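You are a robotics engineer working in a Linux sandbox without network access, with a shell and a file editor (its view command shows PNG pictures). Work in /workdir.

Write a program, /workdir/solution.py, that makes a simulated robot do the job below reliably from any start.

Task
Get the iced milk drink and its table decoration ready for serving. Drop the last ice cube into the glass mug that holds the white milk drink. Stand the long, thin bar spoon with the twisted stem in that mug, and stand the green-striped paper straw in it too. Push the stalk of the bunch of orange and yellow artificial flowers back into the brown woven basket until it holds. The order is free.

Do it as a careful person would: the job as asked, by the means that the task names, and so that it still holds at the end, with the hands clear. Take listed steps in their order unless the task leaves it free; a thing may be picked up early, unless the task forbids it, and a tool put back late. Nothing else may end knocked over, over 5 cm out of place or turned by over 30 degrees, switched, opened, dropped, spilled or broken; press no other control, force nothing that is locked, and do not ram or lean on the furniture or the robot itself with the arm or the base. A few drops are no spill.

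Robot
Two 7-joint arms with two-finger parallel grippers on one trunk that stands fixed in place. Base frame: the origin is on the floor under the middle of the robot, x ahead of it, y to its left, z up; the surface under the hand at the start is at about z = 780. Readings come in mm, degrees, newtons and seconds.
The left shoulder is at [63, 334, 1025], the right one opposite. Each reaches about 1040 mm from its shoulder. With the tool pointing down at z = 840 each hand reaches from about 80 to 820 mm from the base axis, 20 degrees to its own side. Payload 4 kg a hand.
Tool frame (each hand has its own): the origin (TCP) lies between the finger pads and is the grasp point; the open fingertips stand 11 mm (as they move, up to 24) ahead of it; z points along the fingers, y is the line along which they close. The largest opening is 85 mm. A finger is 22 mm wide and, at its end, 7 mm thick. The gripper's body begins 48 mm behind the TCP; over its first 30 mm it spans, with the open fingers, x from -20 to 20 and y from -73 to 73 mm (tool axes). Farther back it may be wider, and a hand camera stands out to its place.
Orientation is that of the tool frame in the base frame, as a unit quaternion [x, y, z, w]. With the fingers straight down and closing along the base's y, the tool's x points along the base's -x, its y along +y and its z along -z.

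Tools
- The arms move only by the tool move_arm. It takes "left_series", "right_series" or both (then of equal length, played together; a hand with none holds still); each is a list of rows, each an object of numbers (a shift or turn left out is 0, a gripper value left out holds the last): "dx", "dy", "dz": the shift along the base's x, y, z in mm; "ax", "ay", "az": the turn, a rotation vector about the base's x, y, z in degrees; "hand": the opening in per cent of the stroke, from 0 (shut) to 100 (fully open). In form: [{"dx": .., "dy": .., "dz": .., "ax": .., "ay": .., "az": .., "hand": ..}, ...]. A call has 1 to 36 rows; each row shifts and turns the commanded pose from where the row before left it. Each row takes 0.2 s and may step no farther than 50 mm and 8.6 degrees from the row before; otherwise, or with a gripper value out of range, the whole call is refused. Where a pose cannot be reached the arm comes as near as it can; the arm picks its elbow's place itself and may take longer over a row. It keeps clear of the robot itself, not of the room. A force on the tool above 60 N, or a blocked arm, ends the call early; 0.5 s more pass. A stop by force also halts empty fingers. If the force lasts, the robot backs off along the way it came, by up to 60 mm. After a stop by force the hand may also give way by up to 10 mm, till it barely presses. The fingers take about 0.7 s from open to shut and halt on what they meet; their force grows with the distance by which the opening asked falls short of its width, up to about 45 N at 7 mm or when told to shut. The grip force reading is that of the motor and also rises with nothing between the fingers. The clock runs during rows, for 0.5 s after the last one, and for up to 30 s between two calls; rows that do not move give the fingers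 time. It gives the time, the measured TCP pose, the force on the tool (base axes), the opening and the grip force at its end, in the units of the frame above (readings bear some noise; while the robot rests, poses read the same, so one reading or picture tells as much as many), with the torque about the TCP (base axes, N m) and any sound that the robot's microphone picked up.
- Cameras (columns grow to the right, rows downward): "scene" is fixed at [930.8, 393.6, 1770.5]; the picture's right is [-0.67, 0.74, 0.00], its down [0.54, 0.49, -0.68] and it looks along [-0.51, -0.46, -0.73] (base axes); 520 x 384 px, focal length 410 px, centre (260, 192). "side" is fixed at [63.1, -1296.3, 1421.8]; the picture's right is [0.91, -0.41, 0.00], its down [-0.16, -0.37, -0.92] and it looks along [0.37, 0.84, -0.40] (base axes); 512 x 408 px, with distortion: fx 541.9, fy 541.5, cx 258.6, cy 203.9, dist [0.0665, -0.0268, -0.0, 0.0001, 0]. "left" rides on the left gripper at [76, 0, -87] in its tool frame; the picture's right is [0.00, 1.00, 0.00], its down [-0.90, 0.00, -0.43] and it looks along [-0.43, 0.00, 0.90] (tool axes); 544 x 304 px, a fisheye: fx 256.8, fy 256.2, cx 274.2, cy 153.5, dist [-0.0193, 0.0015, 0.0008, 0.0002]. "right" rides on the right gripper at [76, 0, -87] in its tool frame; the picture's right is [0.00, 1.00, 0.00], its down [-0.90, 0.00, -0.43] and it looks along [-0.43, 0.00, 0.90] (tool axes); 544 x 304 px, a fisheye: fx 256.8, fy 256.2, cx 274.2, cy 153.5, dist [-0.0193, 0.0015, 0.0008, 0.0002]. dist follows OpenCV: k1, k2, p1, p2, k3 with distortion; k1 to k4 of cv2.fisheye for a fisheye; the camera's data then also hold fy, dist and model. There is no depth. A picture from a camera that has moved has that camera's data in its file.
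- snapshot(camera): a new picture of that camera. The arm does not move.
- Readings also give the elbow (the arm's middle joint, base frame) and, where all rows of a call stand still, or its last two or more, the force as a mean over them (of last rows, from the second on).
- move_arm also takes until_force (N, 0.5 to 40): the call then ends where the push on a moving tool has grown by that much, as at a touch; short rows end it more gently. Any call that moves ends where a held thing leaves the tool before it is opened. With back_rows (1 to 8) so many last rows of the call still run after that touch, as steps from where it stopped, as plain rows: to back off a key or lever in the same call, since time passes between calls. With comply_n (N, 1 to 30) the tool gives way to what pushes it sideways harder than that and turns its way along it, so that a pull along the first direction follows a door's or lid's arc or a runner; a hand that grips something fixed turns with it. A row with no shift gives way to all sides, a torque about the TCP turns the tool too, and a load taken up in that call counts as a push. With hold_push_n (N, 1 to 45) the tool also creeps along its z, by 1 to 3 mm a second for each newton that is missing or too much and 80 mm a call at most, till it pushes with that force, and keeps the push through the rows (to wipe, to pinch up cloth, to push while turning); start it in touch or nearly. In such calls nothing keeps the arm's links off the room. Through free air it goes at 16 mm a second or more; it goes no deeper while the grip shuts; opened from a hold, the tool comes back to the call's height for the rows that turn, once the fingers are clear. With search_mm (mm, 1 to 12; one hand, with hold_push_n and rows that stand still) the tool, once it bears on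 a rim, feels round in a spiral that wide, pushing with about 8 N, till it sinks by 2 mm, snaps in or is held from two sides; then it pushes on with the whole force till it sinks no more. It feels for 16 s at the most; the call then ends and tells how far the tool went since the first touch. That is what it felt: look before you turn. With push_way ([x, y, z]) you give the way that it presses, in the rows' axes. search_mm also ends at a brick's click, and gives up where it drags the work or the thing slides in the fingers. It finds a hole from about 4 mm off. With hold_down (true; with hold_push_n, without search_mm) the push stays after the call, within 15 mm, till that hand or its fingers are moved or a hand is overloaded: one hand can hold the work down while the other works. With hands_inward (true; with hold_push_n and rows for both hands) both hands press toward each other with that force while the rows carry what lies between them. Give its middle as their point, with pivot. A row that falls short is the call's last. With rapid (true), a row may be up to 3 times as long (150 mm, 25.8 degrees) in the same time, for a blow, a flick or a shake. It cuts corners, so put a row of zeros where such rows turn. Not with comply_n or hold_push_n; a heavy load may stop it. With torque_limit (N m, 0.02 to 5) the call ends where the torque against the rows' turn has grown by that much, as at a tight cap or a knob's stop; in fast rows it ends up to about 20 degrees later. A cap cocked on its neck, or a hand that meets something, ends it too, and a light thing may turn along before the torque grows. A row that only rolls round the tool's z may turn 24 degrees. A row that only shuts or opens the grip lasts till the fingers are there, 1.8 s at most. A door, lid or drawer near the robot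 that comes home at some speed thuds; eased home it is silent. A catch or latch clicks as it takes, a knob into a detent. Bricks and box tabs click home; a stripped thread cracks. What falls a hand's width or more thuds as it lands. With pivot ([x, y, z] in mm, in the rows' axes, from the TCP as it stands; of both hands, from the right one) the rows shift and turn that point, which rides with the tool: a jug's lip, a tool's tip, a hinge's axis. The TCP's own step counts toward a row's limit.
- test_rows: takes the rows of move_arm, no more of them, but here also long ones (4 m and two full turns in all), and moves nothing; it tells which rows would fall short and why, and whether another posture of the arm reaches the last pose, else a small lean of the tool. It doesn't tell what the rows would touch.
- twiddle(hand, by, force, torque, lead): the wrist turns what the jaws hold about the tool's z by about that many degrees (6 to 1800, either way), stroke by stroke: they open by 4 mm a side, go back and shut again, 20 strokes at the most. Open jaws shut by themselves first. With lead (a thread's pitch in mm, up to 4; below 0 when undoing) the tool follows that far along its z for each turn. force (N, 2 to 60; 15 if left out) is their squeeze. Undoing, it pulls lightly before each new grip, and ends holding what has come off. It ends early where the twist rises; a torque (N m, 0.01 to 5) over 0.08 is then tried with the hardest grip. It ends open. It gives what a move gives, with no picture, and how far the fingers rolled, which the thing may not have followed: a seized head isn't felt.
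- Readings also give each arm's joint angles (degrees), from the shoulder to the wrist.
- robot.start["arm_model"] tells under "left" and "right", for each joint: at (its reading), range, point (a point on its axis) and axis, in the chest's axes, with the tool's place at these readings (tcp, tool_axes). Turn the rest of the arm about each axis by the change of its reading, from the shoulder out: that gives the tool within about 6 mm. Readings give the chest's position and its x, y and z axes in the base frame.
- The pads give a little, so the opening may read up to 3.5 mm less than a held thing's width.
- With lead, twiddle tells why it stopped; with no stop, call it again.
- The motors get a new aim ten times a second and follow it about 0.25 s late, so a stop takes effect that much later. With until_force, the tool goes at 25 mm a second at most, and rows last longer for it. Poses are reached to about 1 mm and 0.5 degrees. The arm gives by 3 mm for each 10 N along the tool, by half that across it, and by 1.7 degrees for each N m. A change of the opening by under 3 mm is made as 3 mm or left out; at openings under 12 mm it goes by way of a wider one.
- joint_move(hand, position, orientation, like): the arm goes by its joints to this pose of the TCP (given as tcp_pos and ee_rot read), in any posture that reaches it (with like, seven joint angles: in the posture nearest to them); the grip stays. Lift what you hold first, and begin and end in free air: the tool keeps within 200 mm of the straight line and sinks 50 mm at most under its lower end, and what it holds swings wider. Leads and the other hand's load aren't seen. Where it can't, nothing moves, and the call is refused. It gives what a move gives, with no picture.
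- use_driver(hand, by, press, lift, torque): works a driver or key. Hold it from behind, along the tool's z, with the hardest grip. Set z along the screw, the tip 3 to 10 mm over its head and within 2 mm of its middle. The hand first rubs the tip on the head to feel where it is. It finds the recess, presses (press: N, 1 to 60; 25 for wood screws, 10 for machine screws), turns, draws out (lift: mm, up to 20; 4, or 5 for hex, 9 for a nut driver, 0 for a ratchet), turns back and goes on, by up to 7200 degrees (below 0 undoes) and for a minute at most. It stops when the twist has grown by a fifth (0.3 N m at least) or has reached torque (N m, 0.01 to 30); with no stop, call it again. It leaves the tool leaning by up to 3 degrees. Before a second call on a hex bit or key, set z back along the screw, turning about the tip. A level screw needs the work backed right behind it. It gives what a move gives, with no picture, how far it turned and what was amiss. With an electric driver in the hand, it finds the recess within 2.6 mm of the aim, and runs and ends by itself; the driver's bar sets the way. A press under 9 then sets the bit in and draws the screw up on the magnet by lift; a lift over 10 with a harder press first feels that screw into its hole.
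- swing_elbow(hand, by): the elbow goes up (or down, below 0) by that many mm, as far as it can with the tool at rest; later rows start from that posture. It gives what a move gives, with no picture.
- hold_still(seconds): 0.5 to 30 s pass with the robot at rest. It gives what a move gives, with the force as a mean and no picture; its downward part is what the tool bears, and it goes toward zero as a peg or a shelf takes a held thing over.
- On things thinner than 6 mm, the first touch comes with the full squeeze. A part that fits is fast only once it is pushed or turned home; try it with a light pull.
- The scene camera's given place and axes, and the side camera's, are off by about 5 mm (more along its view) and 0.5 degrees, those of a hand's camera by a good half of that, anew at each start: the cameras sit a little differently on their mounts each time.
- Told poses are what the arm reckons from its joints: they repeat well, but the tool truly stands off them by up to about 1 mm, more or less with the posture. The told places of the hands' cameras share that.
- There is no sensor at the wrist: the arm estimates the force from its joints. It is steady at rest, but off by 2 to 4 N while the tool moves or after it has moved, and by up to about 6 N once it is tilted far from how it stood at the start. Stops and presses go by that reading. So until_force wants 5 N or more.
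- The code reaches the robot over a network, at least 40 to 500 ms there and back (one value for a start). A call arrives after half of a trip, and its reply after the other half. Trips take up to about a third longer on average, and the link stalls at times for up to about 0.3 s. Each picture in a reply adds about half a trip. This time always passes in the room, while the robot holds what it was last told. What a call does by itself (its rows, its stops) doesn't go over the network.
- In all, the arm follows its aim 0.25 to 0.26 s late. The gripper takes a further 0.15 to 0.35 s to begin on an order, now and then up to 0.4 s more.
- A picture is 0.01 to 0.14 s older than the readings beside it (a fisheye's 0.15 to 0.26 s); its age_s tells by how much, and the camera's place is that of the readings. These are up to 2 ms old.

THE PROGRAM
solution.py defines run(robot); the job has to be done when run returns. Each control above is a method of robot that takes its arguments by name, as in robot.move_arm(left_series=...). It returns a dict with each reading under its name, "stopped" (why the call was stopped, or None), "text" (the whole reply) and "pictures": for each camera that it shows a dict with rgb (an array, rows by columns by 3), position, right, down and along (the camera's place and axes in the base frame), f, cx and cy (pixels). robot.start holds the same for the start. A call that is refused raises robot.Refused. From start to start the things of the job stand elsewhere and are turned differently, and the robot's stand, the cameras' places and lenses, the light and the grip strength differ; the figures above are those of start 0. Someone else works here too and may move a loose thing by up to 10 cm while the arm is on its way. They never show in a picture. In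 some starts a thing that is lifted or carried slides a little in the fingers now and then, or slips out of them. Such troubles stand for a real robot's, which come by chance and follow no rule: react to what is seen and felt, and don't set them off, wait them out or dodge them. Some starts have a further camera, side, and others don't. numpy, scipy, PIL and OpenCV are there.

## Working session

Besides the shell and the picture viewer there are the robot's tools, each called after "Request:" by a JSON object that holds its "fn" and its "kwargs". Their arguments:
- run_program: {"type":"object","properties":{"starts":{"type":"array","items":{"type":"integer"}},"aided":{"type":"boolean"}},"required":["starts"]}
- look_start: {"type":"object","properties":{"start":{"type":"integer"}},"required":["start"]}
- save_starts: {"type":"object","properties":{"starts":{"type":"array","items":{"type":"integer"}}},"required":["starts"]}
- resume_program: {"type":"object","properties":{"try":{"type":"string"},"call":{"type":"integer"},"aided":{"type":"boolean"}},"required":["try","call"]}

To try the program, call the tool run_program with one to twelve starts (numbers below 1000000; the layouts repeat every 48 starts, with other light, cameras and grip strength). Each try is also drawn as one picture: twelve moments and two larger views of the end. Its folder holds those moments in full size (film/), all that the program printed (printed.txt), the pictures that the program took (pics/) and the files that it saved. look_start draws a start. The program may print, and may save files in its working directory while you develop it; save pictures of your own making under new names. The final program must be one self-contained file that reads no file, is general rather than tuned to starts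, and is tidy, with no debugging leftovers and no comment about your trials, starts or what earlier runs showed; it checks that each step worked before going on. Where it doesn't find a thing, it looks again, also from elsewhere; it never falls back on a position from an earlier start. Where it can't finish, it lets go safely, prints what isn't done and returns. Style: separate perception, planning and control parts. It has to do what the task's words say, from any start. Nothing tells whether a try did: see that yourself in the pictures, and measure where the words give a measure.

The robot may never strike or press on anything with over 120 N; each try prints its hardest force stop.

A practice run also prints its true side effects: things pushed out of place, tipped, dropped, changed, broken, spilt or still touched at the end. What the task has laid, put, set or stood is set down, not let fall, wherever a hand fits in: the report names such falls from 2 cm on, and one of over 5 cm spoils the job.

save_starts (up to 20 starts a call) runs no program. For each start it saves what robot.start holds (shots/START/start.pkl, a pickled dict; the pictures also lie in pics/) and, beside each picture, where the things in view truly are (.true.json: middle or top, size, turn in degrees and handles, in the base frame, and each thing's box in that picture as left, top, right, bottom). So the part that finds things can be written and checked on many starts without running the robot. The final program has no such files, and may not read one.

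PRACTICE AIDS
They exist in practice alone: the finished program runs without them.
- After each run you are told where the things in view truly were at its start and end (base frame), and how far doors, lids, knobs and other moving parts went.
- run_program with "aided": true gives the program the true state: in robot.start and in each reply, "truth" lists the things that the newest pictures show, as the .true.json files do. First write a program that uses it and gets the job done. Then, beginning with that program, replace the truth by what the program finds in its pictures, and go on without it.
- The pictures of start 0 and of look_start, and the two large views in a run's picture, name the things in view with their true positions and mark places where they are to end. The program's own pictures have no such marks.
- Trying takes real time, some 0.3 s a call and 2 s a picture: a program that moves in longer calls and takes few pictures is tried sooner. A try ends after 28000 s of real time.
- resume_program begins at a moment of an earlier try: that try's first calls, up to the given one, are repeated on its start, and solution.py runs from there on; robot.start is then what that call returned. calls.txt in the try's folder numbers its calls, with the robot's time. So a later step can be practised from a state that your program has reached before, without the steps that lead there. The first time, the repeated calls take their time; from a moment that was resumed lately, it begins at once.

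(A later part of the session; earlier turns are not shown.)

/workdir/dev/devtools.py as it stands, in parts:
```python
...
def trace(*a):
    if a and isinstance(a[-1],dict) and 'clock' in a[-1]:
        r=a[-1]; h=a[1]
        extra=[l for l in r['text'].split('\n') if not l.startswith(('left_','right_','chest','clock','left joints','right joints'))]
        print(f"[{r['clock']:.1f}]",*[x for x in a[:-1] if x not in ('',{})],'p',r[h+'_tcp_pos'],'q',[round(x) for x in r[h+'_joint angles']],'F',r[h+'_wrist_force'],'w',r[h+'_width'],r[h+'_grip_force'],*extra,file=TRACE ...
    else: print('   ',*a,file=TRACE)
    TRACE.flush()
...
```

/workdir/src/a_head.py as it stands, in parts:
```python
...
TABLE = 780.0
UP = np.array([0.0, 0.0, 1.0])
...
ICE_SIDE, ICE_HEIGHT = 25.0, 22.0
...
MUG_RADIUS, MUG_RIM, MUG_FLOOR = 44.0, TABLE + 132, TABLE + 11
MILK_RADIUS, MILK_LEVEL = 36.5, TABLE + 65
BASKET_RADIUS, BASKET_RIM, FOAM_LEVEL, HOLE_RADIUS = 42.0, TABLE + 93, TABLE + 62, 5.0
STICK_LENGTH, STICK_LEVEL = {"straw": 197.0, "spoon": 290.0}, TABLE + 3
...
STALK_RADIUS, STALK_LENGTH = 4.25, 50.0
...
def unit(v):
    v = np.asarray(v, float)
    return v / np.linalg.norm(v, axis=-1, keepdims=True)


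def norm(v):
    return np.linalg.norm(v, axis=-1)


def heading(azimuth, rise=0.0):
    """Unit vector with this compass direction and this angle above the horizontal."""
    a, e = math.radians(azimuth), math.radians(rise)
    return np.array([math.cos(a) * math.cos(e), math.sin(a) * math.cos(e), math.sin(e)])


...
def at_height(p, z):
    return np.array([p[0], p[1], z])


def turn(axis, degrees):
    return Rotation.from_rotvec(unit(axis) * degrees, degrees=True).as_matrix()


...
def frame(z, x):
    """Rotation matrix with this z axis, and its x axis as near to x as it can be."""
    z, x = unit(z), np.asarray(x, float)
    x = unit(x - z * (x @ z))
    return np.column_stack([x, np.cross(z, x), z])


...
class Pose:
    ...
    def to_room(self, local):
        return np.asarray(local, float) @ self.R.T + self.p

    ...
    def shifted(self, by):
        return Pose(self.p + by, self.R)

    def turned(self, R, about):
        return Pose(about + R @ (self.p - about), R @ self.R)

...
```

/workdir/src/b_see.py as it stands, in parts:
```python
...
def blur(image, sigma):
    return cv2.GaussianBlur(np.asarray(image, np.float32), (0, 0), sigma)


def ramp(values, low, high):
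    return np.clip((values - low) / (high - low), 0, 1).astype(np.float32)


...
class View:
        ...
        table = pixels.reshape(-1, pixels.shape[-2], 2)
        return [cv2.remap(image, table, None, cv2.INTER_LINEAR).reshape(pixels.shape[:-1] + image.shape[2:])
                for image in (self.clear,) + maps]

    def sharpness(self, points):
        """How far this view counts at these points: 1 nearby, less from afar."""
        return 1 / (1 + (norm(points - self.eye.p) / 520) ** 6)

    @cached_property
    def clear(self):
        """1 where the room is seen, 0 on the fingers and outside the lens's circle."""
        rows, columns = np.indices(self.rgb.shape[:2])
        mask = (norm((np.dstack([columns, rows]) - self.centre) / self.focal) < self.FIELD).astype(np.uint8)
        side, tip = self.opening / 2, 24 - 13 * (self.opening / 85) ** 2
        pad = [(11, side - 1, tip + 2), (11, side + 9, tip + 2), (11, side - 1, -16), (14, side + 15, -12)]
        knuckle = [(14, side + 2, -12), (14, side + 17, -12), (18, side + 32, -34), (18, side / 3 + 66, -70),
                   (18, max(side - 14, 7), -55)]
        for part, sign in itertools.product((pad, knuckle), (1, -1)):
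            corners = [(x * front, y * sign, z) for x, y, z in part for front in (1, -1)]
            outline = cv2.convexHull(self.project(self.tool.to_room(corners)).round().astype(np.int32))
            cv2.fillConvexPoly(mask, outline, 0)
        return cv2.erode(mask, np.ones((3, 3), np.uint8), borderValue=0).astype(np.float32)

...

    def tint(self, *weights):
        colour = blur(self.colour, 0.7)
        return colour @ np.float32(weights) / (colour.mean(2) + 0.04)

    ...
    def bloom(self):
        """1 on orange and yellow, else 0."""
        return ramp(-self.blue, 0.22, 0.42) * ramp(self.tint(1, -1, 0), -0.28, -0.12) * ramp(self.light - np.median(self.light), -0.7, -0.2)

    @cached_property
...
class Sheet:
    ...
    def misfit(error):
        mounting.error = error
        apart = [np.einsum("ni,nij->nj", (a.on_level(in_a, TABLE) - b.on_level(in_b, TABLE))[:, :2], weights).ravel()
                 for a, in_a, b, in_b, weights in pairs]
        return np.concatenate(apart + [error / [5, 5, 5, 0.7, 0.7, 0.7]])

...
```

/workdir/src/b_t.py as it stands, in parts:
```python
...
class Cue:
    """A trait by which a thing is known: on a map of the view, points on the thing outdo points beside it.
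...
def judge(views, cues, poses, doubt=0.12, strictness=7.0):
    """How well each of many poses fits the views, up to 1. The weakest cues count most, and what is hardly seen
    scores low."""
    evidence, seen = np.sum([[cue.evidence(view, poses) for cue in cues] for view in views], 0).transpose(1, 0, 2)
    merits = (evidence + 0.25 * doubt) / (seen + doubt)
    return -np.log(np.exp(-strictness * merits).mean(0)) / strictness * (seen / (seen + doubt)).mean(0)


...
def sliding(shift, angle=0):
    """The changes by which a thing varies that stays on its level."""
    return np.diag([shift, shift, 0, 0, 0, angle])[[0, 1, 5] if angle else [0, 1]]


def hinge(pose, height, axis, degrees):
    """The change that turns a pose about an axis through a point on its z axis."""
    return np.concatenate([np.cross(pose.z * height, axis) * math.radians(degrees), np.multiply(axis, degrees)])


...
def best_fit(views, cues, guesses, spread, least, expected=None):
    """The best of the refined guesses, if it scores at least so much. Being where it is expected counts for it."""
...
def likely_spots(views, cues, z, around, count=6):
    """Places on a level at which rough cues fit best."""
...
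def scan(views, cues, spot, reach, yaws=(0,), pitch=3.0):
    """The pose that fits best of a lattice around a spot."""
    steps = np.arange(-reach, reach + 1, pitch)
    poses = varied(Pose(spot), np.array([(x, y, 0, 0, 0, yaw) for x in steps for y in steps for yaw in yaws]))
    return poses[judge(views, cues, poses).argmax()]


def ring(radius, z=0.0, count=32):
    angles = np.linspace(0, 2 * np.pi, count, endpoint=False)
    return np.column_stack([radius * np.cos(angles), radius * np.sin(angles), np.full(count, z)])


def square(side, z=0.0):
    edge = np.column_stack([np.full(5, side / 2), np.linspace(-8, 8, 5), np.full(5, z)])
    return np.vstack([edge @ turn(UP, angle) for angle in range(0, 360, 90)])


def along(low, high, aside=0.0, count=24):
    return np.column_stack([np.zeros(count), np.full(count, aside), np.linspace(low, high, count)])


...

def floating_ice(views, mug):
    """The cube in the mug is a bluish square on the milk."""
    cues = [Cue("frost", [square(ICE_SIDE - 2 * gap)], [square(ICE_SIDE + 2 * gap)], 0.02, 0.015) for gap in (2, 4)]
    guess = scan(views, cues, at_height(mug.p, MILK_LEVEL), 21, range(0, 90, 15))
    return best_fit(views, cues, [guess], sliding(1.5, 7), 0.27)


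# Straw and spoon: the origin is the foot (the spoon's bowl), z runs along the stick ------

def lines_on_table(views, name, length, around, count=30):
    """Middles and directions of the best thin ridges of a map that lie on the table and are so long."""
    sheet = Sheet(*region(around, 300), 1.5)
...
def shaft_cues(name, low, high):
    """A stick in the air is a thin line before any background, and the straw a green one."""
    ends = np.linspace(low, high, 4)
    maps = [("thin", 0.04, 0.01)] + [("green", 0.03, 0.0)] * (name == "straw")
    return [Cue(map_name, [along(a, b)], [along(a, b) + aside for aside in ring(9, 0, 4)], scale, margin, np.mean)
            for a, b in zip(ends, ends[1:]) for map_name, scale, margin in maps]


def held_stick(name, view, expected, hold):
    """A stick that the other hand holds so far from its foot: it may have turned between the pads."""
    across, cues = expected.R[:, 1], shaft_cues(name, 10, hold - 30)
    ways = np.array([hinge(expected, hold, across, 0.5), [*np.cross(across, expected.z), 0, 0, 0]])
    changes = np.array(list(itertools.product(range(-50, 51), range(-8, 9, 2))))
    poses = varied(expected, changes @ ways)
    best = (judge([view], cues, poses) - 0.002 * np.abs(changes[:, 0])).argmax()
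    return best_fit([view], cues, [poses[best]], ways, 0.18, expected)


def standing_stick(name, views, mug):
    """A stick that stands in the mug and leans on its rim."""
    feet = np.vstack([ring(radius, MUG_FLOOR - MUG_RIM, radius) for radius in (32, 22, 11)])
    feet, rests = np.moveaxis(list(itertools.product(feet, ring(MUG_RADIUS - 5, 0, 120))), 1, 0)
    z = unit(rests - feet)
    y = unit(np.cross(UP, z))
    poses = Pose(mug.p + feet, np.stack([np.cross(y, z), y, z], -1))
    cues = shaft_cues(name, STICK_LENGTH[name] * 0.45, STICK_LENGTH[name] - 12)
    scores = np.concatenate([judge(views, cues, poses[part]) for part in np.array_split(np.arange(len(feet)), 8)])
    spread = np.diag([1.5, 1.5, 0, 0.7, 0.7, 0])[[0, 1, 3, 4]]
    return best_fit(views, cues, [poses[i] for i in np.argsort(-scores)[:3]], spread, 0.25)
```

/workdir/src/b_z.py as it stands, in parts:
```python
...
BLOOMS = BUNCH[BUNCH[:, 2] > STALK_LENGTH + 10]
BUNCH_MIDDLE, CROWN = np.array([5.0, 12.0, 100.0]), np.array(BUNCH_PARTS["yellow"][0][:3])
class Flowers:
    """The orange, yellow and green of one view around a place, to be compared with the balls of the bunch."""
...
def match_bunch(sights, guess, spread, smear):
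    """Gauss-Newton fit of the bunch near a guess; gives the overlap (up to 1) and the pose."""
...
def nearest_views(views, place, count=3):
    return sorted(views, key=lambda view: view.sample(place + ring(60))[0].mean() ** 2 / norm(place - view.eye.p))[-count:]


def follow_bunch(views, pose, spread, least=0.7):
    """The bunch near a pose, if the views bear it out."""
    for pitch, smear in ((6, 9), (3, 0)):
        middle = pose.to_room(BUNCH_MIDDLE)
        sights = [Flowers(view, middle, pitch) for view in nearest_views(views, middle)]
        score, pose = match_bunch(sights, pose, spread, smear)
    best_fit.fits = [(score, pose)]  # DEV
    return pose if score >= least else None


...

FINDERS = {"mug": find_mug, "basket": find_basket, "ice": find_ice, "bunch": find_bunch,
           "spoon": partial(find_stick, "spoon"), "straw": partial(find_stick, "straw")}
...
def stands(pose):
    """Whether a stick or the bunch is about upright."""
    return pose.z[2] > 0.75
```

View /workdir/tmp/m.png

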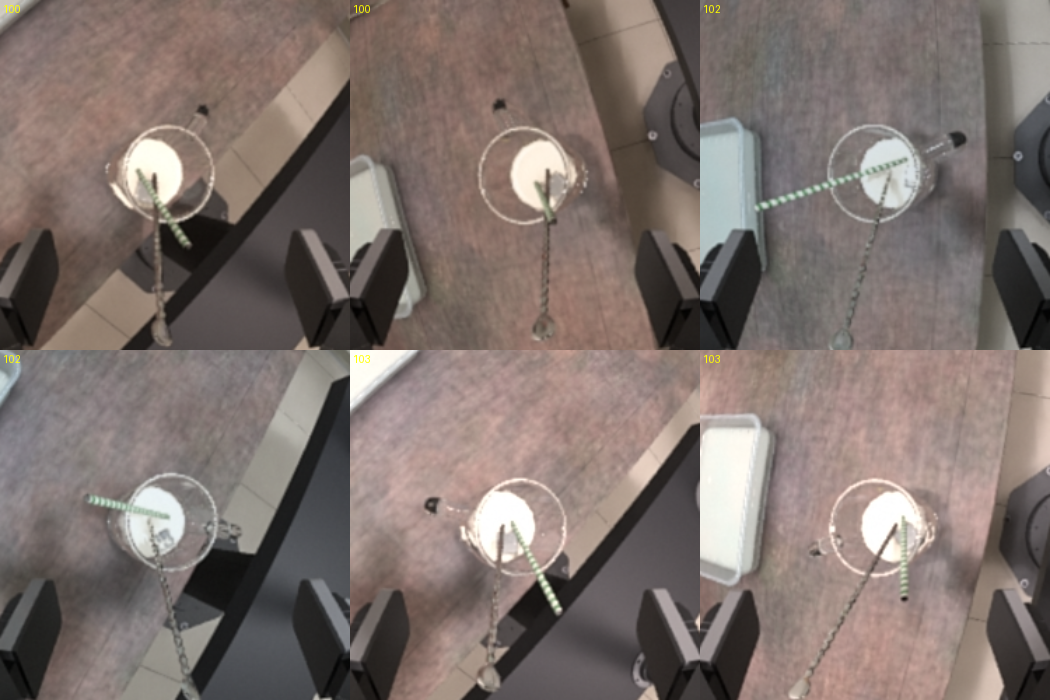

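```bash
cd /workdir && python - <<'E'
import re
def sub(path,a,b,n=1):
    s=open(path).read(); assert s.count(a)>=1,(path,a); assert n==0 or s.count(a)==n,(path,a,s.count(a)); open(path,'w').write(s.replace(a,b))
def between(path,a,b,new):
    s=open(path).read(); i=s.index(a); j=s.index(b,i) if b else len(s); open(path,'w').write(s[:i]+new+s[j:])

sub('src/b_see.py','''    @cached_property
    def gleam(self):''','''    @cached_property
    def green_nearby(self):
        """High on all of the straw, also between its stripes."""
        return cv2.dilate(self.green, np.ones((5, 5), np.uint8))

    @cached_property
    def gleam(self):''')
sub('src/b_see.py','''    def tint(self, *weights):''','''    @cached_property
    def detail(self):
        """The picture without its light and shade, in bytes."""
        return (128 + 127 * np.tanh((blur(self.light, 1) - blur(self.light, 8)) / 0.25)).astype(np.uint8)

    def tint(self, *weights):''')
sub('src/b_see.py','''        return ramp(-self.blue, 0.22, 0.42) * ramp(self.tint(1, -1, 0), -0.28, -0.12) * ramp(self.light - np.median(self.light), -0.7, -0.2)
''','''        bright = ramp(self.light - np.median(self.light), -0.7, -0.2)
        return bright * ramp(-self.blue, 0.22, 0.42) * ramp(self.tint(1, -1, 0), -0.28, -0.12)
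''')

between('src/b_t.py','def floating_ice','# Straw and spoon','''def floating_ice(views, mug):
    """Whether the cube is in the mug: a bluish square on the milk, or a dark one where that is overexposed."""
    for view, (name, scale, margin) in itertools.product(views, (("frost", 0.02, 0.015), ("dark", 0.05, 0.04))):
        cues = [Cue(name, [square(ICE_SIDE - 2 * gap)], [square(ICE_SIDE + 2 * gap)], scale, margin) for gap in (2, 4)]
        guess = scan([view], cues, at_height(mug.p, MILK_LEVEL), 21, range(0, 90, 15))
        if best_fit([view], cues, [guess], sliding(1.5, 7), 0.3):
            return True
    return False


''')
between('src/b_t.py','def held_stick',None,'''def held_stick(name, view, expected, hold):
    """A stick that the other hand holds so far from its foot: it may have turned between the pads."""
    across, cues = expected.R[:, 1], shaft_cues(name, 10, hold - 30)
    pivot, random_way = expected.to_room([0, 0, hold]), np.cross(across, expected.z)
    tries = [(angle, expected.turned(turn(across, angle), pivot).shifted(random_way * shift))
             for angle in np.arange(-70, 70.1, 0.5) for shift in range(-8, 9, 2)]
    poses = Pose(np.array([pose.p for _, pose in tries]), np.array([pose.R for _, pose in tries]))
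    best = poses[(judge([view], cues, poses) - 0.004 * np.minimum(np.abs([a for a, _ in tries]), 25)).argmax()]
    ways = np.array([hinge(best, hold, across, 0.5), [*np.cross(across, best.z), 0, 0, 0]])
    return best_fit([view], cues, [best], ways, 0.18, expected)


def standing_stick(name, views, mug, expected):
    """A stick that stands in the mug and leans on its rim: a dark line on the milk, and a thin one beyond it."""
    feet = np.vstack([ring(radius, MUG_FLOOR - MUG_RIM, radius) for radius in (29, 20, 10)])
    feet, rests = np.moveaxis(list(itertools.product(feet, ring(MUG_RADIUS - 6, 0, 120))), 1, 0)
    z = unit(rests - feet)
    y = unit(np.cross(UP, z))
    poses = Pose(mug.p + feet, np.stack([np.cross(y, z), y, z], -1))[z[:, 2] < 0.98]
    cues = shaft_cues(name, 110, STICK_LENGTH[name] - 12)
    cues += [Cue("dark", [along(68, 100)], [along(68, 100, aside)]) for aside in (-6, 6)]
    if name == "straw":
        cues += [Cue("green_nearby", [along(low, low + 55)], None, 0.02, 0.085) for low in (70, 125)]
    else:
        cues += [Cue("green", [along(70, 190, 9)], [along(70 + up, 190 + up) for up in (0, 4, 8)], 0.02, -0.07)]
    scores = np.concatenate([judge(views, cues, poses[part]) for part in np.array_split(np.arange(len(poses.p)), 8)])
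    spread = np.diag([1.5, 1.5, 0, 0.7, 0.7, 0])[[0, 1, 3, 4]]
    return best_fit(views, cues, [poses[i] for i in np.argsort(-scores)[:3]], spread, 0.22, expected)


''')
sub('src/b_t.py','random_way','deep',2)

between('src/b_z.py','def follow_bunch','FINDERS = ','''def bunch_spread(pose, views):
    """The changes by which the bunch varies: about its tip where it stands, on the table's level where it lies.
    One view alone does not tell how high it stands."""
    if stands(pose):
        return np.diag([4, 4, 4 if len(views) > 1 else 0.02, 4, 4, 4])
    return np.vstack([np.diag([15, 15, 1, 0, 0, 0])[:3], hinge(pose, 80, UP, 10), hinge(pose, 0, pose.z, 8),
                      hinge(pose, 0, unit(np.cross(pose.z, UP)), 2)])


def follow_bunch(views, pose, least):
    """The bunch near a pose, if the views bear it out."""
    for pitch, smear in ((6, 9), (3, 0)):
        middle = pose.to_room(BUNCH_MIDDLE)
        sights = [Flowers(view, middle, pitch) for view in nearest_views(views, middle)]
        score, pose = match_bunch(sights, pose, bunch_spread(pose, views), smear)
    best_fit.fits = [(score, pose)]  # DEV
    return pose if score >= least else None


def lying_bunch(middle, azimuth, roll):
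    """The pose in which the bunch rests on the stalk's tip and on its lowest blooms."""
    rise = np.degrees(np.arctan2(BLOOMS[:, 3] - BLOOMS[:, :3] @ heading(roll) - STALK_RADIUS, BLOOMS[:, 2])).max()
    R = frame(heading(azimuth, rise), UP) @ turn(UP, -roll)
    return Pose(at_height(middle - R @ BUNCH_MIDDLE, STICK_LEVEL), R)


def standing_bunch(middle, yaw):
    """The pose in which the bunch stands in the basket."""
    return Pose(at_height(middle - turn(UP, yaw) @ BUNCH_MIDDLE, FOAM_LEVEL - 36), turn(UP, yaw))


def find_bunch(views, around, expected):
    """The bunch is a heap of orange, yellow and green; it lies on the table or stands in the basket."""
    found = expected and follow_bunch(views, expected, 0.72)
    if found:
        return found
    rough = [Cue(name, [np.vstack([ring(20, 0, 6), ring(45, 0, 10)])], None, 0.3) for name in ("bloom", "leaf")]
    angles, fits = range(0, 360, 30), []
    starts = [[lying_bunch(spot, azimuth, roll) for azimuth in angles for roll in angles]
              for spot in likely_spots(views, rough, TABLE + 60, around, 2)]
    starts += [[standing_bunch(spot, yaw) for yaw in angles]
               for spot in likely_spots(views, rough, FOAM_LEVEL + 65, around, 1) if len(views) > 1]
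    for guesses in starts:
        middle = guesses[0].to_room(BUNCH_MIDDLE)
        sights = [Flowers(view, middle, 9) for view in nearest_views(views, middle)]
        guesses.sort(key=lambda pose: sum((sight.misfit(pose, 12) ** 2).sum() for sight in sights))
        fits += [match_bunch(sights, pose, bunch_spread(pose, views), 9) for pose in guesses[:6]]
    _, pose = max(fits, key=lambda fit: fit[0], default=(0, None))
    return pose and follow_bunch(views, pose, 0.7)


def sits_as_before(before, view):
    """Whether the bunch sits in the hand as it did: its details can be followed from one view to the other and back."""
    flowers = (blur(before.flowers.sum(2), 3) > 0.75).astype(np.uint8)
    start = spots = cv2.goodFeaturesToTrack(before.detail, 150, 0.02, 9, mask=flowers)
    if start is None:
        return False
    for a, b in ((before, view), (view, before)):
        spots = cv2.calcOpticalFlowPyrLK(a.detail, b.detail, spots, None)[0]
    trace("followed", (norm(spots - start) < 1.5).mean())  # DEV
    return (norm(spots - start) < 1.5).mean() > 0.3


''')
E
grep -n "nudges" src/b_z.py
```

```text
56:    x, nudges = np.zeros(len(spread)), 0.7 / norm(spread)
59:        slopes = np.column_stack([misfit(x + nudge) - here for nudge in np.diag(nudges)]) / nudges
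```

```bash
cd /workdir && grep -h -A2 "out of reach" runs/049_start100/trace.txt | head -8 | cut -c1-420; grep -h "heard" runs/049_*/trace.txt | sed 's/.*heard/heard/' | sort | uniq -c; grep -c refused runs/049_*/trace.txt
```

```text
[337.6] rows right 4 p [796.4, -94.5, 1070.2] q [31, 62, 42, 8, -15, 91, -44] F [-1.6, 0.0, 1.2] w 44.0 0.1 right hand out of reach, approached as far as the arm can: row 1 (row 1: the arm is stretched; short by 5.0 mm and 1.0 degrees)
    view 37 right near bunch
    FOUND bunch [ 850. -139.  915.] err [-3.6  3.2 13. ] scores 0.84
--
[350.5] rows right 5 p [793.6, -95.3, 1083.5] q [28, 63, 40, 2, -15, 94, -45] F [-0.4, 0.8, 0.5] w 44.8 0.0 right hand out of reach, approached as far as the arm can: row 2 (row 2: joint 4 at its end (1 is at the shoulder); short by 13.0 mm and 1.0 degrees)
[351.4] rows right 1 p [793.7, -95.5, 1083.3] q [28, 63, 40, 2, -15, 94, -45] F [-0.4, 0.8, 0.5] w 44.8 0.1
    ranked right 150 [(67, 45), (63, 46), (67, 46), (63, 46)]
      1 heard: snap stopped in row 1 (right hand): the held thing left the tool; the commanded pose is now the measured one
runs/049_start100/trace.txt:0
runs/049_start101/trace.txt:0
runs/049_start102/trace.txt:0
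runs/049_start103/trace.txt:0
```

```bash
cd /workdir && grep -B9 -A4 "heard" runs/049_start103/trace.txt | cut -c1-300
```

```text
[797.2] hop right p [581.4, -206.6, 1086.0] q [16, 30, 6, 59, -4, 90, 25] F [0.2, 0.7, 0.0] w 44.1 0.0
    view 93 right hover bunch
    FOUND bunch [ 575. -223.  913.] err [ 0.6  7.2 11.7] BIG scores 0.83
[800.5] rows right 4 p [582.1, -210.4, 1023.0] q [14, 30, 5, 70, -5, 77, 26] F [-0.6, -0.1, 0.5] w 44.1 0.1
    view 94 right near bunch
    FOUND bunch [ 576. -224.  910.] err [1.3 7.1 9. ] BIG scores 0.82
[803.2] rows right 1 p [582.4, -214.0, 1020.1] q [13, 30, 5, 72, -7, 75, 28] F [0.7, -0.1, 0.7] w 44.1 0.0
[806.0] rows right 11 {'until_force': 12} p [584.4, -210.0, 970.2] q [13, 32, 4, 77, -7, 68, 28] F [0.0, 0.7, 1.6] w 44.1 0.1
    view 95 right at bunch
[809.3] rows right 1 p [585.3, -208.8, 975.8] q [13, 32, 4, 77, -7, 68, 28] F [-0.9, -0.2, 1.4] w 0.0 33.7 heard: snap stopped in row 1 (right hand): the held thing left the tool; the commanded pose is now the measured one
[810.2] rows right 1 p [585.3, -208.7, 975.8] q [13, 32, 4, 77, -7, 68, 28] F [-0.9, -0.5, 0.7] w 0.0 34.1
[811.7] rows right 1 p [585.3, -208.7, 975.3] q [13, 32, 4, 77, -7, 68, 28] F [-0.2, 0.0, 0.9] w 44.4 0.0
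[813.0] rows right 3 p [582.0, -214.3, 1020.4] q [12, 30, 4, 72, -6, 75, 28] F [0.1, -0.1, -0.8] w 44.4 0.1
[814.8] rows right 5 p [579.9, -213.7, 1087.4] q [13, 29, 4, 61, -5, 88, 26] F [0.2, -0.1, -1.1] w 44.4 0.1
```

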